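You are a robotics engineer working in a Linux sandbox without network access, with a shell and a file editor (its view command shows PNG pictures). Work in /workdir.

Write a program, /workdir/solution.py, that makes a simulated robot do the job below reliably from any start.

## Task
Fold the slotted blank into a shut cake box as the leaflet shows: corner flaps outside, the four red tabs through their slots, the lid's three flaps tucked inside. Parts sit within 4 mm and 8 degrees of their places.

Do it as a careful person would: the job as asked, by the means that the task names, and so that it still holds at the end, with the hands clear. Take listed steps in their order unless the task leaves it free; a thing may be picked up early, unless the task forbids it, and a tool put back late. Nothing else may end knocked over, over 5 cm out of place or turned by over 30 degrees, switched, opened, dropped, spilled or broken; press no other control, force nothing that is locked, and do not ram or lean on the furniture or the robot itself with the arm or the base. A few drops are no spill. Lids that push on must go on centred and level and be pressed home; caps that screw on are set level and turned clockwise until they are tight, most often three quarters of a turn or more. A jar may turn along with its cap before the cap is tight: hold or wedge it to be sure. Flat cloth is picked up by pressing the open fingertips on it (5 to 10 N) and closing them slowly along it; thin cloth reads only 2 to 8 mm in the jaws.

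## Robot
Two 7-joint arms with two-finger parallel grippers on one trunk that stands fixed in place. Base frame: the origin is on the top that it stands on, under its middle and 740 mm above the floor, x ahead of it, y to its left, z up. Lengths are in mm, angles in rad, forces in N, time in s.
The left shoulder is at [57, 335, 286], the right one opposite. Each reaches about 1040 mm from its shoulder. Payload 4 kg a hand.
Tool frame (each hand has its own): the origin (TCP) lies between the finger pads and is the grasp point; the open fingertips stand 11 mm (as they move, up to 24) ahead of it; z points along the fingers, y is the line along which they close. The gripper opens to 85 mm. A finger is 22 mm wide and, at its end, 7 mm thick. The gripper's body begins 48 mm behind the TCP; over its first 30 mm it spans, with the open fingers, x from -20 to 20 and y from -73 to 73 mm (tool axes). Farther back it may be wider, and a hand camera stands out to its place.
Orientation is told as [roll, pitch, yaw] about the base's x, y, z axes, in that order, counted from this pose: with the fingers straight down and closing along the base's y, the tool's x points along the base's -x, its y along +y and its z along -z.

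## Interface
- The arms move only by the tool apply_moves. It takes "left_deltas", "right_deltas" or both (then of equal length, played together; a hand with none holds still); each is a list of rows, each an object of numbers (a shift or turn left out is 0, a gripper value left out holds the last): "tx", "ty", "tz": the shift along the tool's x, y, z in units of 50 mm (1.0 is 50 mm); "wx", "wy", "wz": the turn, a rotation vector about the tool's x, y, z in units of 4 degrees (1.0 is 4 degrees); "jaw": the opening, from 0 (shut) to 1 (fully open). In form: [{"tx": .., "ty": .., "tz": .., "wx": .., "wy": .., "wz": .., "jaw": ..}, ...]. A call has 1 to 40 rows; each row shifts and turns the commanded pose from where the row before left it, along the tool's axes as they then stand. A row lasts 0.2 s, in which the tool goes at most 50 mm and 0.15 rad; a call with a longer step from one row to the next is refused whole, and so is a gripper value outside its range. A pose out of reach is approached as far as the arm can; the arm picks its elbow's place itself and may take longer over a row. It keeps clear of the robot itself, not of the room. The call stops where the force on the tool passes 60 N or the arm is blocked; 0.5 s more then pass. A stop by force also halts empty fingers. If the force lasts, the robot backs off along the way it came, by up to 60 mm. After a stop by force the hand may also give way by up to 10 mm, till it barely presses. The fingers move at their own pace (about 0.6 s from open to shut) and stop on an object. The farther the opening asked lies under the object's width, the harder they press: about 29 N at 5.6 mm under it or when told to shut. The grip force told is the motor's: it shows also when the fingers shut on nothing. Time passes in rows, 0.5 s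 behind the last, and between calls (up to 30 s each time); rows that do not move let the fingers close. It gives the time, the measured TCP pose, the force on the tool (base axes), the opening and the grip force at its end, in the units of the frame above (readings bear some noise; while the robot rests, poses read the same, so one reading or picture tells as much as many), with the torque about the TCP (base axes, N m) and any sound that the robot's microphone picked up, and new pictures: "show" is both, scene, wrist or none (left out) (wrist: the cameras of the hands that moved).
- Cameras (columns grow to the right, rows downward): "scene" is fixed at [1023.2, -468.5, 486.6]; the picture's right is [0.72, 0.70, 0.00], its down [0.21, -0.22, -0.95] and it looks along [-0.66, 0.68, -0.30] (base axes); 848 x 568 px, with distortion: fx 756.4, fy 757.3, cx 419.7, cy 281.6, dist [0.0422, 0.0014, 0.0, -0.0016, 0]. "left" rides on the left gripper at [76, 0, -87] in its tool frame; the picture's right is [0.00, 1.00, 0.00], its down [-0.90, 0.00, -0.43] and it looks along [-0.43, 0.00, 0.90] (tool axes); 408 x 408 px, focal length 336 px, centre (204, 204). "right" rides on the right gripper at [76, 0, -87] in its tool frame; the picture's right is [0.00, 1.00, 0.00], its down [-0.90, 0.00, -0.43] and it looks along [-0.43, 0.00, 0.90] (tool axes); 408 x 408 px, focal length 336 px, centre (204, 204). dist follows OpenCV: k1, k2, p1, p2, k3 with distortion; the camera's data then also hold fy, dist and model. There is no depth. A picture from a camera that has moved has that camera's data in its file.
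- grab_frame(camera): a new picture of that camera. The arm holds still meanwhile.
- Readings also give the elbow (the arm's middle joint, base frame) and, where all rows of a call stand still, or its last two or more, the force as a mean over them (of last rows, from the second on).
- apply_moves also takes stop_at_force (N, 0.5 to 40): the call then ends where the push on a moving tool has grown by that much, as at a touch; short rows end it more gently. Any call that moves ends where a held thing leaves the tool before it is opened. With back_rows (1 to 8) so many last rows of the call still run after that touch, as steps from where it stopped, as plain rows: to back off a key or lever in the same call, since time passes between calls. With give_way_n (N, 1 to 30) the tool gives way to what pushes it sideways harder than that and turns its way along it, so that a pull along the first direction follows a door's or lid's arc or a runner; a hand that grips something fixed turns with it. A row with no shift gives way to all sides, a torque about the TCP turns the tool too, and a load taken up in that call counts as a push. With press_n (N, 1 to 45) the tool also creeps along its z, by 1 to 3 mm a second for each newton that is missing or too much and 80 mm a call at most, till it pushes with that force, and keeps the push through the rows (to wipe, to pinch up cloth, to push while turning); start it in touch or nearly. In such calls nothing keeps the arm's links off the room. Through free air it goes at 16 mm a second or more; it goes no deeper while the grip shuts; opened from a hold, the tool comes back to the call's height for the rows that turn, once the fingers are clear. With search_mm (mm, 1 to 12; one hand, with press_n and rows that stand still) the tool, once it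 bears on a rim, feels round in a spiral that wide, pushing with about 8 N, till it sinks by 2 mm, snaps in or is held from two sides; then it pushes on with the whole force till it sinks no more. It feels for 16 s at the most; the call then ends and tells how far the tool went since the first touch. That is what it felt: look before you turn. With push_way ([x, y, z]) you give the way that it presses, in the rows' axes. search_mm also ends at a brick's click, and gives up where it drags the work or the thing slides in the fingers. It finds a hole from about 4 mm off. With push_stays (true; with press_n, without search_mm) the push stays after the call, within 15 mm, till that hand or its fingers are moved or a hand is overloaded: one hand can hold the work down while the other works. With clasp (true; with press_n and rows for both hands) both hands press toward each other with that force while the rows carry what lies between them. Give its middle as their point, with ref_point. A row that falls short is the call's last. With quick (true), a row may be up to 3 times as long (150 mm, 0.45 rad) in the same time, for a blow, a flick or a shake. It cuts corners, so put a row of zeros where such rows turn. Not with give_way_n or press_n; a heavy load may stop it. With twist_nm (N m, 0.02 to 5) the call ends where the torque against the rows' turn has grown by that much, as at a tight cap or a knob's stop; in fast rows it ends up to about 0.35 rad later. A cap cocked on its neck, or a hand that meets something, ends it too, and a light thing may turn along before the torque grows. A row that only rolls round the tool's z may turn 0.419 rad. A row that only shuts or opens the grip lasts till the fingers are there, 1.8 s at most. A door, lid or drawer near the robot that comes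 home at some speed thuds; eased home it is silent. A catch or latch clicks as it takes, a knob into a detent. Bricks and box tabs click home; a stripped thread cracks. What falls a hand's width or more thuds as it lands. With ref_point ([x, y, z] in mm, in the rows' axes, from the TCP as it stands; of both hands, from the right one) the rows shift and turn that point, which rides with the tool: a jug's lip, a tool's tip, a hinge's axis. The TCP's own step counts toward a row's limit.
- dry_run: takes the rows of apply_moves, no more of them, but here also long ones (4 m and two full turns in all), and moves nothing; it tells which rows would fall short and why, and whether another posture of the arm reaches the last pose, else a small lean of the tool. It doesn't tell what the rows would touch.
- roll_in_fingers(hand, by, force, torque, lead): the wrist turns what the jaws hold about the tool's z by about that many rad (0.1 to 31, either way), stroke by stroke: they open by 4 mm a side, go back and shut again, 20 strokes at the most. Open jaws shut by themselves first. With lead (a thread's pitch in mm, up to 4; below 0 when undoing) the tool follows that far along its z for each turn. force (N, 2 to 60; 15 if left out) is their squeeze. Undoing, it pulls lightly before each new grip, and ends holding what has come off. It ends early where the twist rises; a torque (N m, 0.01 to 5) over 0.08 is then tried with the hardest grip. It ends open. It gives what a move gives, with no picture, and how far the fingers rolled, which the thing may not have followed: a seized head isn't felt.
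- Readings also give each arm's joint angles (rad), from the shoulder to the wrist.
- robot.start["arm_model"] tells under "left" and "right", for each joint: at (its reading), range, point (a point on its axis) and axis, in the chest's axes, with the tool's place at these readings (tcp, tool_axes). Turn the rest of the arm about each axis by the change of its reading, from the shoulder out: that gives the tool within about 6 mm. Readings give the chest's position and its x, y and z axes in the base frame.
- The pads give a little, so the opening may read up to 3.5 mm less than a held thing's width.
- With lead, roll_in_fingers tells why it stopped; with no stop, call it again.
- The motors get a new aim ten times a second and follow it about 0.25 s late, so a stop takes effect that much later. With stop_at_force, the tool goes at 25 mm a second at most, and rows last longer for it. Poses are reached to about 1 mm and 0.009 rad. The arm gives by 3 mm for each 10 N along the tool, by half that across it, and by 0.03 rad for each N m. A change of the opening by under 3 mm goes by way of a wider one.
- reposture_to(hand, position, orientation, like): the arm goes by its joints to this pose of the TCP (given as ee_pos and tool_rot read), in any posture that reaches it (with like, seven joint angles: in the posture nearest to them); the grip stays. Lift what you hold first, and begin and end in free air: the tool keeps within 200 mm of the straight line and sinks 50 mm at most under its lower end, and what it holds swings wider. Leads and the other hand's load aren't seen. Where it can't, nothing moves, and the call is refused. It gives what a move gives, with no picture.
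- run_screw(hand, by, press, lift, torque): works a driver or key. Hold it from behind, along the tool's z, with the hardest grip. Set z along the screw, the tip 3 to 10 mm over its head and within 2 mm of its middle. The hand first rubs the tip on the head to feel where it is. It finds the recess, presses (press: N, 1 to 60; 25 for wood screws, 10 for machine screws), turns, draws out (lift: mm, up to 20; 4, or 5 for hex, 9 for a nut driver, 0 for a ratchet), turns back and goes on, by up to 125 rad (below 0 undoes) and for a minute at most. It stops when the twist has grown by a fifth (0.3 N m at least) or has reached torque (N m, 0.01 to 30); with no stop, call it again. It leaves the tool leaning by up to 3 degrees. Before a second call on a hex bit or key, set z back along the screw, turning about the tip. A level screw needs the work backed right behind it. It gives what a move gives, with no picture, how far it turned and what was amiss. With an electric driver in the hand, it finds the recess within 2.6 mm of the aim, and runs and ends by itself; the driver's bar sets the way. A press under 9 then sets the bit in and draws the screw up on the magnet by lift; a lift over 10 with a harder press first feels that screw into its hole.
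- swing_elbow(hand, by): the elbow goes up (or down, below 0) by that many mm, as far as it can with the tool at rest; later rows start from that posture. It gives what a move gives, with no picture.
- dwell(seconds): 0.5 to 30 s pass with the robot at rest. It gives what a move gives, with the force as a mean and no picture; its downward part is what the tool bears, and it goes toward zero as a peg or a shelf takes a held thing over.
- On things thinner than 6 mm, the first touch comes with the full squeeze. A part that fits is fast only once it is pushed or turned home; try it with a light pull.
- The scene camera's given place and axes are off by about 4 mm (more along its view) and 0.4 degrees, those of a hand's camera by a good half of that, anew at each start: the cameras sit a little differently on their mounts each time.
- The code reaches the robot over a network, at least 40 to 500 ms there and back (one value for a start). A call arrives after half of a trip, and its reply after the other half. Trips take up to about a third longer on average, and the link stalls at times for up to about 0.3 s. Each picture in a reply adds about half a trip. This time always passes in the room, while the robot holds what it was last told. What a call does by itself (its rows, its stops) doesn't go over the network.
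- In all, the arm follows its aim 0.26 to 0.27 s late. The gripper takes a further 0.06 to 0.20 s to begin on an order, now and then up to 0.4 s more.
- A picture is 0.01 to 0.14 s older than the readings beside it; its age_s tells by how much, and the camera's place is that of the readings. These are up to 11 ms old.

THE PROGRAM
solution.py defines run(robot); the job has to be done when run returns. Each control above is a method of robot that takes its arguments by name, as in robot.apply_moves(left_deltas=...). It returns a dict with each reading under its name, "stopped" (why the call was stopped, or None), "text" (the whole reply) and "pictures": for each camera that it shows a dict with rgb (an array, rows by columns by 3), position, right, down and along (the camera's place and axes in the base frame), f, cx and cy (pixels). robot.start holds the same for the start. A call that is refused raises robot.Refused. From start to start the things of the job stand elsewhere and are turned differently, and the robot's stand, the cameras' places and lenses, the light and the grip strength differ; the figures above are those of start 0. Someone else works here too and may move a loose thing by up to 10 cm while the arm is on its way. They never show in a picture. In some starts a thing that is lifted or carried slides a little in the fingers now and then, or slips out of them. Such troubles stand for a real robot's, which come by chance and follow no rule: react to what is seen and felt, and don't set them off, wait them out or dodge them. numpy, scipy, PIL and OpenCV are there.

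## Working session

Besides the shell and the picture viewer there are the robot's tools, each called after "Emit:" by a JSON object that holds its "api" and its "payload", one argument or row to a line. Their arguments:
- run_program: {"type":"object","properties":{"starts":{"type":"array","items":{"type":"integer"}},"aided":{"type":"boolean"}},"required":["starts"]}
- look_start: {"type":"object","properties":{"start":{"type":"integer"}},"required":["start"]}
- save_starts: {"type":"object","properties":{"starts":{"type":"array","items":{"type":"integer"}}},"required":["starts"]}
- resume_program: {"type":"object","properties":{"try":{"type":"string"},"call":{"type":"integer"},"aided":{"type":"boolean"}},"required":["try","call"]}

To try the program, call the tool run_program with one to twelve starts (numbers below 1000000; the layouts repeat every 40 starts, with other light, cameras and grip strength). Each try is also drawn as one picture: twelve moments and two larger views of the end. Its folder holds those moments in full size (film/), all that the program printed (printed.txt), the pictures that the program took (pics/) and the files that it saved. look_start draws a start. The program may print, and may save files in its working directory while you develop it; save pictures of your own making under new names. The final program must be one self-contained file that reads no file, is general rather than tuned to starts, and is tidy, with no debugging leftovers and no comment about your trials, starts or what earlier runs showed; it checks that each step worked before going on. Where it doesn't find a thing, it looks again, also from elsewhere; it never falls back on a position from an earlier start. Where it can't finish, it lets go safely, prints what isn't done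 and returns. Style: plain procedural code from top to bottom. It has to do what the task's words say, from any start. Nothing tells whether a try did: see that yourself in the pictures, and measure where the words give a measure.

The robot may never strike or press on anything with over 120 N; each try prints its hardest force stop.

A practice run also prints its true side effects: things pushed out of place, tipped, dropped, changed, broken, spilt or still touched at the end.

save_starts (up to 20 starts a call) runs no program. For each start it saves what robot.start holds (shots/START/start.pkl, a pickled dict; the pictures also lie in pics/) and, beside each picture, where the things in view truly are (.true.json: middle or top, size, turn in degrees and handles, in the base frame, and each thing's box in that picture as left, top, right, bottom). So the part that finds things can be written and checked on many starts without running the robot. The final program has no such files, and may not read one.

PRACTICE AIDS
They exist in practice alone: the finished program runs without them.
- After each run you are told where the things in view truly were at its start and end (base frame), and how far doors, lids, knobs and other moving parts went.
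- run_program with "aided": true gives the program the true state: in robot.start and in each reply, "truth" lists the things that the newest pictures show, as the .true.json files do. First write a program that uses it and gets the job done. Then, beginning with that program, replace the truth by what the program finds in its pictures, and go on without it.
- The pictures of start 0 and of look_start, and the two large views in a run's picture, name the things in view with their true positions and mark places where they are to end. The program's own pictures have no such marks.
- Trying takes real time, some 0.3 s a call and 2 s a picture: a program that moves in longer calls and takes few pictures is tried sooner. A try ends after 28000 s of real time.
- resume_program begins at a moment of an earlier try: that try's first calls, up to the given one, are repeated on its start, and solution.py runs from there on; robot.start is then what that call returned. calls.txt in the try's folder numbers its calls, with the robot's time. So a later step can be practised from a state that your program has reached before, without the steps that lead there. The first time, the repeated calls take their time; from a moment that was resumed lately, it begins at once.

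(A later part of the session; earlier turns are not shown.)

Emit:
{"api": "run_program", "payload": {
  "starts": [61,62,70,78,65,74],
  "aided": true
}}

```text
start 61: the program ran to its end; ended at 1792 s after 580 calls; force stops 0; side effects: none; picture: runs/047_start61/film.png
truly, at the start (base frame, mm): sturdy cake box middle [272.0, -423.0, 1.0], turned 49.0 degrees; green staff t-shirt middle [399.0, 106.0, 44.0], its own corners (two of the hem, then the upper outer ends) [[338.0, 33.0, 4.0], [393.0, 126.0, 2.0], [433.0, -43.0, 12.0], [308.0, 99.0, 1.0]], the middle of its top edge [500.0, 161.0, 5.0], 12% lying open; sturdy cake box front wall middle [342.0, -484.0, 8.0], turned to 12.0 degrees (shut 90.0, open 0.0); sturdy cake box front right corner flap middle [397.0, -419.0, 10.0], turned to 10.0 degrees (shut 90.0, open 0.0); sturdy cake box front right tab middle [400.0, -394.0, 12.0], turned to 16.0 degrees (shut 84.0, open 0.0); sturdy cake box front left corner flap middle [286.0, -548.0, 10.0], turned to 10.0 degrees (shut 90.0, open 0.0); sturdy cake box front left tab middle [262.0, -554.0, 12.0], turned to 16.0 degrees (shut 84.0, open 0.0); cake box leaflet middle [592.0, -287.0, 133.0], turned -62.0 degrees; sturdy cake box right wall middle [338.0, -346.0, 9.0], turned to 14.0 degrees (shut 90.0, open 0.0); sturdy cake box left wall middle [205.0, -501.0, 9.0], turned to 14.0 degrees (shut 90.0, open 0.0); sturdy cake box back right tab middle [279.0, -291.0, 8.0], turned to 16.0 degrees (shut 84.0, open 0.0); sturdy cake box back right corner flap middle [256.0, -298.0, 3.0], turned to 10.0 degrees (shut 90.0, open 0.0); sturdy cake box back wall middle [200.0, -362.0, 1.0], turned to -0.0 degrees (shut 90.0, open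 0.0)
truly, at the end (base frame, mm): sturdy cake box middle [210.0, -140.0, 1.0], turned 160.0 degrees; green staff t-shirt middle [399.0, 106.0, 44.0], its own corners (two of the hem, then the upper outer ends) [[338.0, 33.0, 4.0], [393.0, 126.0, 2.0], [433.0, -43.0, 12.0], [308.0, 99.0, 1.0]], the middle of its top edge [500.0, 161.0, 5.0], 12% lying open; sturdy cake box left dust flap middle [271.0, -162.0, 46.0], turned to 93.7 degrees (shut 90.0, open 0.0); sturdy cake box back left corner flap middle [261.0, -208.0, 33.0], turned to 88.4 degrees (shut 90.0, open 0.0); sturdy cake box lid middle [210.0, -140.0, 67.0], turned to 90.0 degrees (shut 90.0, open 0.0); sturdy cake box left wall middle [275.0, -163.0, 35.0], turned to 90.0 degrees (shut 90.0, open 0.0); sturdy cake box front left corner flap middle [294.0, -120.0, 33.0], turned to 87.4 degrees (shut 90.0, open 0.0); sturdy cake box back wall middle [189.0, -197.0, 34.0], turned to 90.5 degrees (shut 90.0, open 0.0); sturdy cake box front left tab middle [284.0, -133.0, 21.0], turned to 89.2 degrees (shut 84.0, open 0.0); sturdy cake box tuck flap middle [231.0, -83.0, 57.0], turned to 88.0 degrees (shut 90.0, open 0.0); sturdy cake box front wall middle [232.0, -82.0, 34.0], turned to 88.8 degrees (shut 90.0, open 0.0); cake box leaflet middle [592.0, -287.0, 133.0], turned -62.0 degrees; sturdy cake box right dust flap middle [149.0, -117.0, 46.0], turned to 93.4 degrees (shut 90.0, open 0.0); sturdy cake box back right corner flap middle [128.0, -159.0, 33.0], turned to 89.2 degrees (shut 90.0, open 0.0); sturdy cake box right wall middle [146.0, -116.0, 35.0], turned to 89.6 degrees (shut 90.0, open 0.0); sturdy cake box front right corner flap middle [160.0, -70.0, 33.0], turned to 87.8 degrees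 (shut 90.0, open 0.0)
truly, parts that move: sturdy cake box front wall turns from 90 (shut) to 0 (open) degrees: 12 at the start, 5.2 to 90.5 on the way, 88.8 at the end; sturdy cake box front right corner flap turns from 90 (shut) to 0 (open) degrees: 10 at the start, -0.7 to 90.8 on the way, 87.8 at the end; sturdy cake box front right tab turns from 84 (shut) to 0 (open) degrees: 16 at the start, 16 to 172 on the way, 89.5 at the end; sturdy cake box front left corner flap turns from 90 (shut) to 0 (open) degrees: 10 at the start, -0.8 to 90 on the way, 87.4 at the end; sturdy cake box front left tab turns from 84 (shut) to 0 (open) degrees: 16 at the start, 16 to 172 on the way, 89.2 at the end; sturdy cake box right wall turns from 90 (shut) to 0 (open) degrees: 14 at the start, 14 to 161.7 on the way, 89.6 at the end; sturdy cake box left wall turns from 90 (shut) to 0 (open) degrees: 14 at the start, 13.5 to 162.5 on the way, 90 at the end; sturdy cake box back right tab turns from 84 (shut) to 0 (open) degrees: 16 at the start, 16 to 172 on the way, 87.1 at the end
Snag: no clear way for the right arm
Snag: no clear way for the right arm
The box is folded and shut.
580 1792 end t0 fw90 bw90 l91 tf87 lw93 ldf93 flcf90 flt80 blcf90 blt72 rw89 rdf93 frcf90 frt76 brcf90 brt89

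start 62: the program ran to its end; ended at 1675 s after 519 calls; force stops 0; side effects: none; picture: runs/047_start62/film.png
truly, at the start (base frame, mm): sturdy cake box middle [244.0, -346.0, 1.0], turned 40.0 degrees; green staff t-shirt middle [364.0, 141.0, 44.0], its own corners (two of the hem, then the upper outer ends) [[303.0, 69.0, 4.0], [358.0, 162.0, 2.0], [398.0, -7.0, 12.0], [273.0, 134.0, 1.0]], the middle of its top edge [465.0, 196.0, 5.0], 12% lying open; sturdy cake box front right corner flap middle [368.0, -362.0, 10.0], turned to 10.0 degrees (shut 90.0, open 0.0); sturdy cake box front wall middle [304.0, -418.0, 8.0], turned to 12.0 degrees (shut 90.0, open 0.0); cake box leaflet middle [599.0, -281.0, 133.0], turned -56.0 degrees; sturdy cake box front right tab middle [376.0, -338.0, 12.0], turned to 16.0 degrees (shut 84.0, open 0.0); sturdy cake box front left corner flap middle [238.0, -471.0, 10.0], turned to 10.0 degrees (shut 90.0, open 0.0); sturdy cake box right wall middle [323.0, -280.0, 9.0], turned to 14.0 degrees (shut 90.0, open 0.0); sturdy cake box left wall middle [166.0, -412.0, 9.0], turned to 14.0 degrees (shut 90.0, open 0.0)
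truly, at the end (base frame, mm): sturdy cake box middle [224.0, -322.0, 1.0], turned 15.0 degrees; green staff t-shirt middle [364.0, 141.0, 44.0], its own corners (two of the hem, then the upper outer ends) [[303.0, 69.0, 4.0], [358.0, 162.0, 2.0], [398.0, -7.0, 12.0], [273.0, 134.0, 1.0]], the middle of its top edge [465.0, 196.0, 5.0], 12% lying open; sturdy cake box lid middle [224.0, -322.0, 67.0], turned to 90.5 degrees (shut 90.0, open 0.0); sturdy cake box right dust flap middle [286.0, -305.0, 46.0], turned to 94.7 degrees (shut 90.0, open 0.0); sturdy cake box right wall middle [290.0, -304.0, 35.0], turned to 90.6 degrees (shut 90.0, open 0.0); sturdy cake box back right corner flap middle [280.0, -259.0, 33.0], turned to 89.1 degrees (shut 90.0, open 0.0); sturdy cake box front right corner flap middle [305.0, -349.0, 33.0], turned to 88.4 degrees (shut 90.0, open 0.0); sturdy cake box back wall middle [208.0, -263.0, 34.0], turned to 90.5 degrees (shut 90.0, open 0.0); sturdy cake box front right tab middle [296.0, -335.0, 20.0], turned to 89.4 degrees (shut 84.0, open 0.0); sturdy cake box front wall middle [240.0, -381.0, 34.0], turned to 89.8 degrees (shut 90.0, open 0.0); sturdy cake box left dust flap middle [161.0, -338.0, 46.0], turned to 94.9 degrees (shut 90.0, open 0.0); sturdy cake box left wall middle [157.0, -340.0, 35.0], turned to 90.1 degrees (shut 90.0, open 0.0); sturdy cake box back left corner flap middle [143.0, -295.0, 33.0], turned to 89.4 degrees (shut 90.0, open 0.0); sturdy cake box front left corner flap middle [167.0, -386.0, 33.0], turned to 88.1 degrees (shut 90.0, open 0.0); cake box leaflet middle [599.0, -281.0, 133.0], turned -56.0 degrees
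truly, parts that move: sturdy cake box front right corner flap turns from 90 (shut) to 0 (open) degrees: 10 at the start, -0.8 to 90.8 on the way, 88.4 at the end; sturdy cake box front wall turns from 90 (shut) to 0 (open) degrees: 12 at the start, 6.3 to 90.5 on the way, 89.8 at the end; sturdy cake box front right tab turns from 84 (shut) to 0 (open) degrees: 16 at the start, 16 to 172 on the way, 89.4 at the end; sturdy cake box front left corner flap turns from 90 (shut) to 0 (open) degrees: 10 at the start, -0.9 to 90.8 on the way, 88.1 at the end; sturdy cake box right wall turns from 90 (shut) to 0 (open) degrees: 14 at the start, 14 to 162.7 on the way, 90.6 at the end; sturdy cake box left wall turns from 90 (shut) to 0 (open) degrees: 14 at the start, 13.9 to 163.5 on the way, 90.1 at the end; sturdy cake box back right tab turns from 84 (shut) to 0 (open) degrees: 16 at the start, 16 to 172 on the way, 88.3 at the end; sturdy cake box back right corner flap turns from 90 (shut) to 0 (open) degrees: 10 at the start, 2.7 to 99 on the way, 89.1 at the end
Snag: no place for the next fold can be reached
Snag: no place for the next fold can be reached
The box is folded and shut.
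519 1675 end t0 fw90 bw90 l87 tf87 lw90 ldf96 flcf90 flt87 blcf90 blt77 rw90 rdf95 frcf90 frt82 brcf90 brt81

start 70: the program ran to its end; ended at 1472 s after 457 calls; force stops 0; side effects: none; picture: runs/047_start70/film.png
truly, at the start (base frame, mm): sturdy cake box middle [286.0, -336.0, 1.0], turned 27.0 degrees; green staff t-shirt middle [399.0, 176.0, 44.0], its own corners (two of the hem, then the upper outer ends) [[338.0, 104.0, 4.0], [393.0, 197.0, 2.0], [433.0, 28.0, 12.0], [308.0, 170.0, 1.0]], the middle of its top edge [500.0, 232.0, 5.0], 12% lying open; sturdy cake box front right corner flap middle [403.0, -379.0, 10.0], turned to 10.0 degrees (shut 90.0, open 0.0); sturdy cake box front right tab middle [415.0, -357.0, 12.0], turned to 16.0 degrees (shut 84.0, open 0.0); sturdy cake box front wall middle [329.0, -419.0, 8.0], turned to 12.0 degrees (shut 90.0, open 0.0); sturdy cake box front left corner flap middle [253.0, -457.0, 10.0], turned to 10.0 degrees (shut 90.0, open 0.0); sturdy cake box right wall middle [377.0, -289.0, 9.0], turned to 14.0 degrees (shut 90.0, open 0.0); sturdy cake box left wall middle [195.0, -383.0, 9.0], turned to 14.0 degrees (shut 90.0, open 0.0); cake box leaflet middle [596.0, -174.0, 133.0], turned -47.0 degrees; sturdy cake box back right tab middle [342.0, -216.0, 8.0], turned to 16.0 degrees (shut 84.0, open 0.0); sturdy cake box back right corner flap middle [318.0, -214.0, 3.0], turned to 10.0 degrees (shut 90.0, open 0.0); sturdy cake box back wall middle [242.0, -252.0, 1.0], turned to -0.0 degrees (shut 90.0, open 0.0); sturdy cake box back left corner flap middle [168.0, -292.0, 3.0], turned to 10.0 degrees (shut 90.0, open 0.0)
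truly, at the end (base frame, mm): sturdy cake box middle [140.0, -119.0, 1.0], turned -143.0 degrees; green staff t-shirt middle [399.0, 176.0, 44.0], its own corners (two of the hem, then the upper outer ends) [[338.0, 104.0, 4.0], [393.0, 197.0, 2.0], [433.0, 28.0, 12.0], [308.0, 170.0, 1.0]], the middle of its top edge [500.0, 232.0, 5.0], 12% lying open; sturdy cake box back wall middle [177.0, -168.0, 34.0], turned to 90.5 degrees (shut 90.0, open 0.0); sturdy cake box back left corner flap middle [225.0, -113.0, 33.0], turned to 89.1 degrees (shut 90.0, open 0.0); sturdy cake box lid middle [140.0, -120.0, 67.0], turned to 90.1 degrees (shut 90.0, open 0.0); sturdy cake box left dust flap middle [191.0, -80.0, 46.0], turned to 94.9 degrees (shut 90.0, open 0.0); sturdy cake box back left tab middle [210.0, -104.0, 20.0], turned to 86.9 degrees (shut 84.0, open 0.0); sturdy cake box left wall middle [194.0, -78.0, 35.0], turned to 90.5 degrees (shut 90.0, open 0.0); sturdy cake box back right corner flap middle [112.0, -200.0, 33.0], turned to 89.2 degrees (shut 90.0, open 0.0); cake box leaflet middle [596.0, -174.0, 133.0], turned -47.0 degrees; sturdy cake box back right tab middle [106.0, -184.0, 20.0], turned to 86.9 degrees (shut 84.0, open 0.0); sturdy cake box right wall middle [85.0, -161.0, 35.0], turned to 89.9 degrees (shut 90.0, open 0.0); sturdy cake box tuck flap middle [103.0, -72.0, 57.0], turned to 90.7 degrees (shut 90.0, open 0.0); sturdy cake box front left tab middle [173.0, -54.0, 21.0], turned to 88.9 degrees (shut 84.0, open 0.0); sturdy cake box front left corner flap middle [167.0, -38.0, 33.0], turned to 88.1 degrees (shut 90.0, open 0.0); sturdy cake box front wall middle [102.0, -70.0, 34.0], turned to 88.6 degrees (shut 90.0, open 0.0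)
truly, parts that move: sturdy cake box front right corner flap turns from 90 (shut) to 0 (open) degrees: 10 at the start, -1.1 to 90.8 on the way, 88.4 at the end; sturdy cake box front right tab turns from 84 (shut) to 0 (open) degrees: 16 at the start, 16 to 172 on the way, 89.5 at the end; sturdy cake box front wall turns from 90 (shut) to 0 (open) degrees: 12 at the start, 9.3 to 90.5 on the way, 88.6 at the end; sturdy cake box front left corner flap turns from 90 (shut) to 0 (open) degrees: 10 at the start, -1.3 to 90.9 on the way, 88.1 at the end; sturdy cake box right wall turns from 90 (shut) to 0 (open) degrees: 14 at the start, 14 to 163 on the way, 89.9 at the end; sturdy cake box left wall turns from 90 (shut) to 0 (open) degrees: 14 at the start, 14 to 162.9 on the way, 90.5 at the end; sturdy cake box back right tab turns from 84 (shut) to 0 (open) degrees: 16 at the start, 16 to 172 on the way, 86.9 at the end; sturdy cake box back right corner flap turns from 90 (shut) to 0 (open) degrees: 10 at the start, 6.4 to 92 on the way, 89.2 at the end
The box is folded and shut.
457 1472 end t0 fw90 bw90 l89 tf88 lw91 ldf96 flcf90 flt85 blcf90 blt81 rw90 rdf95 frcf90 frt89 brcf90 brt76

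start 78: the program ran to its end; ended at 1426 s after 474 calls; force stops 0; side effects: none; picture: runs/047_start78/film.png
truly, at the start (base frame, mm): sturdy cake box middle [242.0, -288.0, 1.0], turned -146.0 degrees; green staff t-shirt middle [364.0, 141.0, 44.0], its own corners (two of the hem, then the upper outer ends) [[303.0, 69.0, 4.0], [358.0, 162.0, 2.0], [398.0, -7.0, 12.0], [273.0, 134.0, 1.0]], the middle of its top edge [465.0, 196.0, 5.0], 12% lying open; sturdy cake box tuck flap middle [386.0, -501.0, 4.0], turned to 16.0 degrees (shut 90.0, open 0.0); sturdy cake box lid middle [348.0, -443.0, 1.0], turned to -0.0 degrees (shut 90.0, open 0.0); sturdy cake box left dust flap middle [420.0, -395.0, 6.0], turned to 14.0 degrees (shut 90.0, open 0.0); sturdy cake box right dust flap middle [276.0, -492.0, 6.0], turned to 14.0 degrees (shut 90.0, open 0.0); sturdy cake box back wall middle [295.0, -366.0, 1.0], turned to -0.0 degrees (shut 90.0, open 0.0); sturdy cake box back left corner flap middle [365.0, -317.0, 3.0], turned to 10.0 degrees (shut 90.0, open 0.0); sturdy cake box back right corner flap middle [224.0, -412.0, 3.0], turned to 10.0 degrees (shut 90.0, open 0.0); sturdy cake box back left tab middle [375.0, -295.0, 8.0], turned to 16.0 degrees (shut 84.0, open 0.0); cake box leaflet middle [614.0, -293.0, 133.0], turned -49.0 degrees; sturdy cake box left wall middle [327.0, -230.0, 9.0], turned to 14.0 degrees (shut 90.0, open 0.0); sturdy cake box right wall middle [158.0, -345.0, 9.0], turned to 14.0 degrees (shut 90.0, open 0.0); sturdy cake box front left tab middle [286.0, -163.0, 12.0], turned to 16.0 degrees (shut 84.0, open 0.0)
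truly, at the end (base frame, mm): green staff t-shirt middle [364.0, 141.0, 44.0], its own corners (two of the hem, then the upper outer ends) [[303.0, 69.0, 4.0], [358.0, 162.0, 2.0], [398.0, -7.0, 12.0], [273.0, 134.0, 1.0]], the middle of its top edge [465.0, 196.0, 5.0], 12% lying open; sturdy cake box back left corner flap middle [226.0, -182.0, 33.0], turned to 89.1 degrees (shut 90.0, open 0.0); sturdy cake box back wall middle [192.0, -245.0, 34.0], turned to 90.5 degrees (shut 90.0, open 0.0); sturdy cake box lid middle [145.0, -207.0, 66.0], turned to 91.2 degrees (shut 90.0, open 0.0); sturdy cake box left dust flap middle [187.0, -157.0, 45.0], turned to 95.2 degrees (shut 90.0, open 0.0); sturdy cake box back left tab middle [210.0, -176.0, 20.0], turned to 87.6 degrees (shut 84.0, open 0.0); sturdy cake box left wall middle [189.0, -154.0, 35.0], turned to 90.0 degrees (shut 90.0, open 0.0); sturdy cake box back right corner flap middle [136.0, -291.0, 33.0], turned to 89.4 degrees (shut 90.0, open 0.0); sturdy cake box tuck flap middle [99.0, -169.0, 54.0], turned to 87.2 degrees (shut 90.0, open 0.0); sturdy cake box front left corner flap middle [154.0, -122.0, 33.0], turned to 88.3 degrees (shut 90.0, open 0.0); sturdy cake box front left tab middle [163.0, -136.0, 21.0], turned to 89.7 degrees (shut 84.0, open 0.0); sturdy cake box right wall middle [101.0, -260.0, 35.0], turned to 89.9 degrees (shut 90.0, open 0.0); cake box leaflet middle [614.0, -293.0, 133.0], turned -49.0 degrees; sturdy cake box front wall middle [98.0, -168.0, 34.0], turned to 89.3 degrees (shut 90.0, open 0.0)
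truly, parts that move: sturdy cake box tuck flap turns from 90 (shut) to 0 (open) degrees: 16 at the start, 16 to 153.9 on the way, 87.2 at the end; sturdy cake box lid turns from 90 (shut) to 0 (open) degrees: -0 at the start, -0.2 to 91.2 on the way, 91.2 at the end; sturdy cake box left dust flap turns from 90 (shut) to 0 (open) degrees: 14 at the start, 14 to 163.4 on the way, 95.2 at the end; sturdy cake box right dust flap turns from 90 (shut) to 0 (open) degrees: 14 at the start, 14 to 161.7 on the way, 94.5 at the end; sturdy cake box back wall turns from 90 (shut) to 0 (open) degrees: -0 at the start, -0.1 to 90.6 on the way, 90.5 at the end; sturdy cake box back left corner flap turns from 90 (shut) to 0 (open) degrees: 10 at the start, 5 to 94 on the way, 89.1 at the end; sturdy cake box back right corner flap turns from 90 (shut) to 0 (open) degrees: 10 at the start, 5.3 to 96.8 on the way, 89.4 at the end; sturdy cake box back left tab turns from 84 (shut) to 0 (open) degrees: 16 at the start, 16 to 171.9 on the way, 87.6 at the end
The box is folded and shut.
474 1426 end t0 fw90 bw90 l90 tf86 lw89 ldf95 flcf90 flt90 blcf90 blt82 rw89 rdf94 frcf90 frt86 brcf90 brt80

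start 65: the program ran to its end; ended at 1399 s after 387 calls; force stops 0; side effects: none; picture: runs/047_start65/film.png
truly, at the start (base frame, mm): sturdy cake box middle [161.0, 140.0, 1.0], turned 127.0 degrees; sturdy cake box front left tab middle [287.0, 103.0, 12.0], turned to 16.0 degrees (shut 84.0, open 0.0); sturdy cake box front left corner flap middle [286.0, 128.0, 10.0], turned to 10.0 degrees (shut 90.0, open 0.0); sturdy cake box left wall middle [223.0, 58.0, 9.0], turned to 14.0 degrees (shut 90.0, open 0.0); sturdy cake box back left tab middle [160.0, 7.0, 8.0], turned to 16.0 degrees (shut 84.0, open 0.0); sturdy cake box front wall middle [236.0, 196.0, 8.0], turned to 12.0 degrees (shut 90.0, open 0.0); sturdy cake box back left corner flap middle [138.0, 16.0, 3.0], turned to 10.0 degrees (shut 90.0, open 0.0); sturdy cake box back wall middle [86.0, 83.0, 1.0], turned to -0.0 degrees (shut 90.0, open 0.0); sturdy cake box front right corner flap middle [183.0, 263.0, 10.0], turned to 10.0 degrees (shut 90.0, open 0.0); sturdy cake box left dust flap middle [63.0, -43.0, 6.0], turned to 14.0 degrees (shut 90.0, open 0.0)
truly, at the end (base frame, mm): sturdy cake box middle [165.0, -113.0, 1.0], turned -156.0 degrees; sturdy cake box back left corner flap middle [249.0, -126.0, 33.0], turned to 89.2 degrees (shut 90.0, open 0.0); sturdy cake box back wall middle [190.0, -168.0, 34.0], turned to 90.5 degrees (shut 90.0, open 0.0); sturdy cake box lid middle [165.0, -113.0, 68.0], turned to 89.7 degrees (shut 90.0, open 0.0); sturdy cake box left dust flap middle [225.0, -86.0, 47.0], turned to 94.2 degrees (shut 90.0, open 0.0); sturdy cake box back left tab middle [238.0, -114.0, 20.0], turned to 88.5 degrees (shut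 84.0, open 0.0); sturdy cake box left wall middle [228.0, -85.0, 35.0], turned to 89.9 degrees (shut 90.0, open 0.0); sturdy cake box front left tab middle [213.0, -57.0, 21.0], turned to 90.7 degrees (shut 84.0, open 0.0); sturdy cake box front left corner flap middle [211.0, -40.0, 33.0], turned to 88.1 degrees (shut 90.0, open 0.0); sturdy cake box tuck flap middle [140.0, -58.0, 57.0], turned to 87.6 degrees (shut 90.0, open 0.0); sturdy cake box right wall middle [102.0, -141.0, 35.0], turned to 89.7 degrees (shut 90.0, open 0.0); sturdy cake box front wall middle [140.0, -57.0, 34.0], turned to 88.8 degrees (shut 90.0, open 0.0); sturdy cake box front right corner flap middle [72.0, -99.0, 33.0], turned to 50.5 degrees (shut 90.0, open 0.0); sturdy cake box front right tab middle [73.0, -116.0, 21.0], turned to 89.7 degrees (shut 84.0, open 0.0)
truly, parts that move: sturdy cake box front left tab turns from 84 (shut) to 0 (open) degrees: 16 at the start, 16 to 172 on the way, 90.7 at the end; sturdy cake box front left corner flap turns from 90 (shut) to 0 (open) degrees: 10 at the start, -0.8 to 90.8 on the way, 88.1 at the end; sturdy cake box left wall turns from 90 (shut) to 0 (open) degrees: 14 at the start, 14 to 163.5 on the way, 89.9 at the end; sturdy cake box back left tab turns from 84 (shut) to 0 (open) degrees: 16 at the start, 16 to 172 on the way, 88.5 at the end; sturdy cake box front wall turns from 90 (shut) to 0 (open) degrees: 12 at the start, 5.7 to 90.5 on the way, 88.8 at the end; sturdy cake box back left corner flap turns from 90 (shut) to 0 (open) degrees: 10 at the start, 4.6 to 98 on the way, 89.2 at the end; sturdy cake box back wall turns from 90 (shut) to 0 (open) degrees: -0 at the start, -0.1 to 90.6 on the way, 90.5 at the end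; sturdy cake box front right corner flap turns from 90 (shut) to 0 (open) degrees: 10 at the start, -1.1 to 87.1 on the way, 50.5 at the end
Snag: the blank offers no hold to move it by
Snag: the blank offers no hold to move it by
Snag: the blank offers no hold to move it by
Snag: the blank offers no hold to move it by
Snag: the blank offers no hold to move it by
Snag: the blank offers no hold to move it by
Snag: the blank offers no hold to move it by
Snag: the blank offers no hold to move it by
Not done. Still to be folded: front right corner flap.
387 1377 end t0 fw90 bw90 l93 tf86 lw89 ldf95 flcf90 flt87 blcf90 blt88 rw89 rdf87 frcf49 frt96 brcf90 brt67

start 74: the program ran to its end; ended at 1326 s after 399 calls; force stops 0; side effects: none; picture: runs/047_start74/film.png
truly, at the start (base frame, mm): sturdy cake box middle [174.0, 99.0, 1.0], turned 35.0 degrees; sturdy cake box front right tab middle [306.0, 96.0, 12.0], turned to 16.0 degrees (shut 84.0, open 0.0); sturdy cake box front right corner flap middle [297.0, 73.0, 10.0], turned to 10.0 degrees (shut 90.0, open 0.0); sturdy cake box right wall middle [258.0, 158.0, 9.0], turned to 14.0 degrees (shut 90.0, open 0.0); sturdy cake box front wall middle [228.0, 23.0, 8.0], turned to 12.0 degrees (shut 90.0, open 0.0); sturdy cake box back right tab middle [215.0, 226.0, 8.0], turned to 16.0 degrees (shut 84.0, open 0.0); sturdy cake box front left corner flap middle [158.0, -25.0, 10.0], turned to 10.0 degrees (shut 90.0, open 0.0); sturdy cake box back right corner flap middle [190.0, 224.0, 3.0], turned to 10.0 degrees (shut 90.0, open 0.0); sturdy cake box front left tab middle [133.0, -25.0, 12.0], turned to 16.0 degrees (shut 84.0, open 0.0); sturdy cake box left wall middle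 [91.0, 41.0, 9.0], turned to 14.0 degrees (shut 90.0, open 0.0); sturdy cake box back wall middle [120.0, 177.0, 1.0], turned to -0.0 degrees (shut 90.0, open 0.0)
truly, at the end (base frame, mm): sturdy cake box back wall middle [207.0, -194.0, 34.0], turned to 90.5 degrees (shut 90.0, open 0.0); sturdy cake box lid middle [162.0, -154.0, 68.0], turned to 89.8 degrees (shut 90.0, open 0.0); sturdy cake box back left corner flap middle [243.0, -131.0, 33.0], turned to 89.7 degrees (shut 90.0, open 0.0); sturdy cake box left dust flap middle [205.0, -105.0, 47.0], turned to 93.4 degrees (shut 90.0, open 0.0); sturdy cake box left wall middle [206.0, -102.0, 35.0], turned to 90.9 degrees (shut 90.0, open 0.0); sturdy cake box right dust flap middle [119.0, -203.0, 47.0], turned to 94.8 degrees (shut 90.0, open 0.0); sturdy cake box right wall middle [116.0, -206.0, 35.0], turned to 89.9 degrees (shut 90.0, open 0.0); sturdy cake box tuck flap middle [116.0, -115.0, 57.0], turned to 88.9 degrees (shut 90.0, open 0.0); sturdy cake box front left corner flap middle [173.0, -69.0, 33.0], turned to 89.0 degrees (shut 90.0, open 0.0); sturdy cake box front wall middle [115.0, -114.0, 34.0], turned to 89.4 degrees (shut 90.0, open 0.0); sturdy cake box front right corner flap middle [79.0, -177.0, 33.0], turned to 88.4 degrees (shut 90.0, open 0.0)
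truly, parts that move: sturdy cake box front right tab turns from 84 (shut) to 0 (open) degrees: 16 at the start, 16 to 172 on the way, 89.4 at the end; sturdy cake box front right corner flap turns from 90 (shut) to 0 (open) degrees: 10 at the start, -0.8 to 90.7 on the way, 88.4 at the end; sturdy cake box right wall turns from 90 (shut) to 0 (open) degrees: 14 at the start, 14 to 163.4 on the way, 89.9 at the end; sturdy cake box front wall turns from 90 (shut) to 0 (open) degrees: 12 at the start, 4.3 to 90.5 on the way, 89.4 at the end; sturdy cake box back right tab turns from 84 (shut) to 0 (open) degrees: 16 at the start, 16 to 167.6 on the way, 85.9 at the end; sturdy cake box front left corner flap turns from 90 (shut) to 0 (open) degrees: 10 at the start, -0.5 to 91 on the way, 89 at the end; sturdy cake box back right corner flap turns from 90 (shut) to 0 (open) degrees: 10 at the start, 6.2 to 96 on the way, 89.4 at the end; sturdy cake box front left tab turns from 84 (shut) to 0 (open) degrees: 16 at the start, 16 to 172 on the way, 89.9 at the end
The box is folded and shut.
399 1326 end t0 fw90 bw90 l88 tf83 lw87 ldf93 flcf90 flt81 blcf90 blt83 rw90 rdf94 frcf90 frt80 brcf90 brt83
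```

```bash
cd /workdir/src; ./sm 047
```

```text
## 047_start61 ~ W61:lw91 ~ > W96:rw90 t116:brt88 > t144:flt90 t165:frt90 t183:blt86 > o212:brcf49 o239:blcf50 > F269:frcf*91 > F303:flcf*90 > B339:blcf*90 > B380:brcf*91 D405:ldf95 D423:tf88 > D451:rdf94 > S481:(8 !489[no clear way for the right arm]90 S493:(8 !500[no clear way for the right arm]90 > S514:(890 ~ U540:lw90 > L559:l90 {'scan': 1, 'MISFIT': 1, 'REFUSED': 8, 'look_closer': 2, 'resync': 9} real 2063
    fw89 bw90 l90 tf88 lw90 ldf94 flcf87 flt89 blcf88 blt86 rw90 rdf93 frcf88 frt90 brcf89 brt87
## 047_start62 W46:rw91 !69[no place for the next fold can be reached] !70[no place for the next fold can be reached] ~ > W89:lw92 t108:blt88 t128:frt90 t146:flt89 > t174:brt89 o195:brcf51 o220:blcf49 > > F263:flcf*91 > F298:frcf*91 > > B345:brcf*91 > B391:blcf*91 D416:tf87 D433:ldf95 > D461:rdf95 > S491:(090 L500:l90 {'look_closer': 1, 'resync': 1} real 2038
    fw90 bw90 l90 tf89 lw90 ldf95 flcf88 flt89 blcf89 blt88 rw91 rdf95 frcf88 frt89 brcf89 brt88
## 047_start65 W41:lw92 > W68:rw91 t85:blt89 t99:frt90 t114:flt91 > t139:brt88 o154:brcf51 o172:blcf50 F191:flcf*91 > F223:frcf*87 B241:brcf*90 > B277:blcf*91 D295:ldf94 D311:rdf94 D328:tf86 > S354:(090 L363:l90 !379[the blank offers no hold to move it by] !380[the blank offers no hold to move it by] !381[the blank offers no hold to move it by] !382[the blank offers no hold to move it by] !383[the blank offers no hold to move it by] !384[the blank offers no hold to move it by] !385[the blank offers no hold to move it by] !386[the blank offers no hold to move it by] {'scan': 1, 'MISFIT': 1, 'look_closer': 2, 'resync': 8} real 1601
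    fw89 bw90 l90 tf88 lw90 ldf94 flcf88 flt91 blcf89 blt88 rw90 rdf94 frcf50 frt90 brcf89 brt73
## 047_start70 W52:lw91 W74:rw91 t93:brt87 t111:flt90 t131:frt90 > t161:blt87 o181:blcf50 o199:brcf47 F221:flcf*91 > F254:frcf*91 > B288:blcf*91 B319:brcf*91 D343:tf86 > D373:rdf94 D393:ldf95 D412:tf91 S430:(090 L440:l90 {'look_closer': 1, 'resync': 7} real 1740
    fw89 bw90 l90 tf91 lw90 ldf95 flcf88 flt89 blcf89 blt87 rw90 rdf94 frcf88 frt90 brcf89 brt87
## 047_start74 W40:rw91 > W67:lw92 t84:frt90 t98:blt87 t113:flt90 > t139:brt86 o155:brcf49 o174:blcf49 F198:frcf*91 > F231:flcf*91 B258:brcf*91 > B295:blcf*91 D311:rdf95 D331:ldf94 D348:tf85 > S374:(890 L383:l90 {'look_closer': 3} real 1535
    fw89 bw90 l90 tf89 lw91 ldf93 flcf89 flt90 blcf90 blt86 rw90 rdf95 frcf88 frt89 brcf89 brt86
## 047_start78 W44:lw91 > W77:rw92 t98:frt90 t118:brt87 t137:flt90 > t166:blt88 o187:blcf48 o218:brcf49 > F251:flcf*91 > F288:frcf*91 B311:blcf*91 > B357:brcf*91 D375:tf86 D392:ldf96 > D420:rdf95 > S449:(890 L459:l91 {'look_closer': 2, 'resync': 19} real 1644
    fw89 bw90 l91 tf87 lw90 ldf95 flcf88 flt90 blcf89 blt88 rw90 rdf94 frcf89 frt90 brcf89 brt87
```

```bash
cd /workdir/src; awk '$1+0>=220 && $1+0<=243' ../runs/047_start65/log.txt | cut -c1-220; echo; awk '$1+0>=354' ../runs/047_start65/log.txt | cut -c1-220 | head -50; echo; grep -h -A12 "front_corner_job\|back_corner_job" ../runs/04[567]*/log.txt | grep " way " | awk '{ if ($0 !~ /\]  *F \[/ || 1) print }' | grep -v "base\|lid\|front wall" | cut -c10-80 | head -120 | column -c 200
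```

```text
221  847 resync [-1.5 -2.4 -1.1] 0.003
221  847     see inspect left ok 119/185 clash 0.00 shift [-0.5  1.1  0. ] err [0.1 0.5 0.1] blt7
223  852     see take_stock scene ok 155/168 clash 0.00 shift [ 0. -0.  0.] err [0.1 0.5 0. ] blt6
223  852 STATE [212. -85.   7.] t0 fw90 bw0 l0 tf16 lw91 ldf14 flcf90 flt91 blcf52 blt95 rw90 rdf15 frcf4 frt92 brcf50 brt85 real 941
223  852  TRUE [212. -86.   7.   0.] fw90 bw0 l-0 tf16 lw90 ldf14 flcf91 flt91 blcf50 blt89 rw90 rdf14 frcf5 frt90 brcf50 brt88
223  852 front_corner_job front right corner flap left 1.32
225  862     see aim right ok 183/240 clash 0.01 shift [-0.5 -0.3 -0. ] err [-0.3  0.2  0.1] blt6
227  866   way right base [-32.   0.  -2.] [ 0.  0. -1.] F [-2.  1. 18.]
230  872     see aim left ok 179/197 clash 0.01 shift [0.7 0.1 0.1] err [0.2 0.3 0.1] blt6
231  881     heard: click
234  885   way left 0 34 1 F [ 8. -5.  3.]
236  888 resync [ 0.3 -1.1 -1.9] 0.003
236  888     see inspect left ok 108/111 clash 0.00 shift [0.  4.3 1.8] err [ 0.5  0.8 -0.3] blt6
239  896     see inspect right ok 182/233 clash 0.01 shift [-0.4 -1.7  0.4] err [0.  0.3 0.2] 
241  904     see take_stock scene ok 165/176 clash 0.00 shift [ 0.2  0.2 -0. ] err [0.3 0.5 0.2] 
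241  904 STATE [212. -82.  10.] t0 fw90 bw0 l0 tf16 lw91 ldf14 flcf90 flt88 blcf52 blt93 rw90 rdf15 frcf90 frt92 brcf50 brt85 real 1006
241  904  TRUE [212. -83.   9.   0.] fw90 bw0 l-0 tf16 lw90 ldf14 flcf90 flt91 blcf50 blt89 rw90 rdf14 frcf87 frt90 brcf50 brt88
241  904 back_corner_job back right corner flap left 1.44

354 1295     see take_stock scene ok 0/0 clash 0.00 shift [0. 0. 0.] err [ 0.3 -0.7  0.1] frcf39
354 1295 STATE [ 163. -113. -155.] t90 fw90 bw90 l0 tf85 lw90 ldf96 flcf90 flt87 blcf90 blt92 rw90 rdf93 frcf90 frt92 brcf90 brt76 real 1479
354 1295  TRUE [ 163. -112. -155.   91.] fw90 bw90 l0 tf86 lw90 ldf94 flcf88 flt91 blcf89 blt88 rw90 rdf94 frcf51 frt90 brcf89 brt73
354 1295 set_down_job (0, 0) left 1.16
357 1301     see aim right ok 74/92 clash 0.01 shift [ 0.9 -0.3  0.2] err [ 1.2 -1.1  0.3] frcf39 frt8 brt-7
358 1309   way right left wall -15 25 1 F [-0.  0. -0.]
360 1312     see inspect right ok 80/129 clash 0.01 shift [ 2.3  0.9 -0. ] err [1.2 1.4 0.1] frcf39 frt7 brt-7
363 1323     see take_stock scene ok 99/186 clash 0.01 shift [-1.2 -0.  -0.2] err [ 0.   1.3 -0.1] frcf40 frt7 rw-7 brt-7 rdf-7
363 1323 STATE [ 165. -112. -155.] t0 fw90 bw90 l1 tf85 lw89 ldf95 flcf90 flt87 blcf90 blt89 rw83 rdf87 frcf90 frt96 brcf90 brt66 real 1509
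363 1323  TRUE [ 165. -114. -155.    0.] fw90 bw90 l0 tf86 lw90 ldf94 flcf88 flt91 blcf89 blt88 rw90 rdf94 frcf50 frt90 brcf89 brt73
363 1323 lid_job lid right 1.40
366 1335     see aim left ok 240/306 clash 0.01 shift [ 0.7 -0.5  0.1] err [ 0.8  0.8 -0. ] frcf40 frt6 rdf-7
368 1340   way left -38 20 -12 1 F [-0.  1. 10.]
371 1346     see aim right ok 244/283 clash 0.00 shift [ 0.3 -1.1 -0.1] err [0.5 0.  0. ] frcf40 frt7 rdf-7
372 1355   way right 0 25 -16 1 F [2. 2. 4.]
375 1361       scan right front right corner flap 90 -> 45 gain 192 of 229
375 1361     see inspect right ok 130/131 clash 0.01 shift [-0.6  1.3 -1.1] err [0.6 0.3 0. ] frt7 rdf-7 unseen frcf brcf
377 1368     see inspect left ok 234/283 clash 0.01 shift [-0.1  0.3 -0.3] err [ 0.5  0.7 -0.3] frt7 rdf-7
379 1377     see take_stock scene ok 93/104 clash 0.02 shift [-0.5 -0.   0.1] err [ 0.1  0.7 -0.2] frt7 l3 rdf-7
379 1377 STATE [ 165. -112. -156.] t0 fw90 bw90 l93 tf86 lw89 ldf95 flcf90 flt87 blcf90 blt88 rw89 rdf87 frcf49 frt97 brcf90 brt67 real 1559
379 1377  TRUE [ 165. -113. -156.   -0.] fw89 bw90 l90 tf88 lw90 ldf94 flcf88 flt91 blcf89 blt88 rw90 rdf94 frcf50 frt90 brcf89 brt73
379 1377 TROUBLE the blank offers no hold to move it by
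380 1377     see take_stock scene ok 94/102 clash 0.02 shift [0.1 0.5 0.3] err [0.2 1.1 0.1] frt7 l4 rdf-7
380 1377 STATE [ 165. -112. -156.] t0 fw90 bw90 l93 tf86 lw89 ldf95 flcf90 flt87 blcf90 blt88 rw89 rdf87 frcf49 frt97 brcf90 brt67 real 1565
380 1377  TRUE [ 165. -113. -156.   -0.] fw89 bw90 l90 tf88 lw90 ldf94 flcf88 flt91 blcf89 blt88 rw90 rdf94 frcf50 frt90 brcf89 brt73
380 1377 TROUBLE the blank offers no hold to move it by
381 1377     see take_stock scene ok 95/102 clash 0.02 shift [0. 0. 0.] err [0.2 1.1 0.2] frt7 l4 rdf-7
381 1377 STATE [ 165. -112. -156.] t0 fw90 bw90 l93 tf86 lw89 ldf95 flcf90 flt87 blcf90 blt88 rw89 rdf87 frcf49 frt97 brcf90 brt67 real 1571
381 1377  TRUE [ 165. -113. -156.   -0.] fw89 bw90 l90 tf88 lw90 ldf94 flcf88 flt91 blcf89 blt88 rw90 rdf94 frcf50 frt90 brcf89 brt73
381 1377 TROUBLE the blank offers no hold to move it by
382 1377     see take_stock scene ok 95/102 clash 0.02 shift [ 0. -0.  0.] err [0.2 1.1 0.2] frt7 l4 rdf-7
382 1377 STATE [ 165. -112. -156.] t0 fw90 bw90 l93 tf86 lw89 ldf95 flcf90 flt87 blcf90 blt88 rw89 rdf87 frcf48 frt97 brcf90 brt67 real 1576
382 1377  TRUE [ 165. -113. -156.   -0.] fw89 bw90 l90 tf88 lw90 ldf94 flcf88 flt91 blcf89 blt88 rw90 rdf94 frcf50 frt90 brcf89 brt73
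382 1377 TROUBLE the blank offers no hold to move it by
383 1377     see take_stock scene ok 94/102 clash 0.02 shift [-0. -0. -0.] err [0.2 1.1 0.2] frt7 l4 rdf-7
383 1377 STATE [ 165. -112. -156.] t0 fw90 bw90 l93 tf86 lw89 ldf95 flcf90 flt87 blcf90 blt88 rw89 rdf87 frcf48 frt97 brcf90 brt67 real 1581
383 1377  TRUE [ 165. -113. -156.   -0.] fw89 bw90 l90 tf88 lw90 ldf94 flcf88 flt91 blcf89 blt88 rw90 rdf94 frcf50 frt90 brcf89 brt73
383 1377 TROUBLE the blank offers no hold to move it by
384 1377     see take_stock scene ok 92/101 clash 0.02 shift [-0. -0. -0.] err [0.2 1.1 0.2] frt7 l4 rdf-7
384 1377 STATE [ 165. -112. -156.] t0 fw90 bw90 l93 tf86 lw89 ldf95 flcf90 flt87 blcf90 blt88 rw89 rdf87 frcf49 frt96 brcf90 brt67 real 1586
384 1377  TRUE [ 165. -113. -156.   -0.] fw89 bw90 l90 tf88 lw90 ldf94 flcf88 flt91 blcf89 blt88 rw90 rdf94 frcf50 frt90 brcf89 brt73
384 1377 TROUBLE the blank offers no hold to move it by
385 1377     see take_stock scene ok 94/102 clash 0.02 shift [-0. -0.  0.] err [0.2 1.  0.2] frt7 l4 rdf-7
385 1377 STATE [ 165. -112. -156.] t0 fw90 bw90 l93 tf86 lw89 ldf95 flcf90 flt87 blcf90 blt88 rw89 rdf87 frcf49 frt96 brcf90 brt67 real 1592
385 1377  TRUE [ 165. -113. -156.   -0.] fw89 bw90 l90 tf88 lw90 ldf94 flcf88 flt91 blcf89 blt88 rw90 rdf94 frcf50 frt90 brcf89 brt73
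385 1377 TROUBLE the blank offers no hold to move it by
386 1377     see take_stock scene ok 94/101 clash 0.02 shift [-0. -0. -0.] err [0.1 1.  0.2] frt7 l4 rdf-7
386 1377 STATE [ 165. -112. -156.] t0 fw90 bw90 l93 tf86 lw89 ldf95 flcf90 flt87 blcf90 blt88 rw89 rdf87 frcf49 frt96 brcf90 brt67 real 1596
386 1377  TRUE [ 165. -113. -156.   -0.] fw89 bw90 l90 tf88 lw90 ldf94 flcf88 flt91 blcf89 blt88 rw90 rdf94 frcf50 frt90 brcf89 brt73
386 1377 TROUBLE the blank offers no hold to move it by
bash: column: command not found
```

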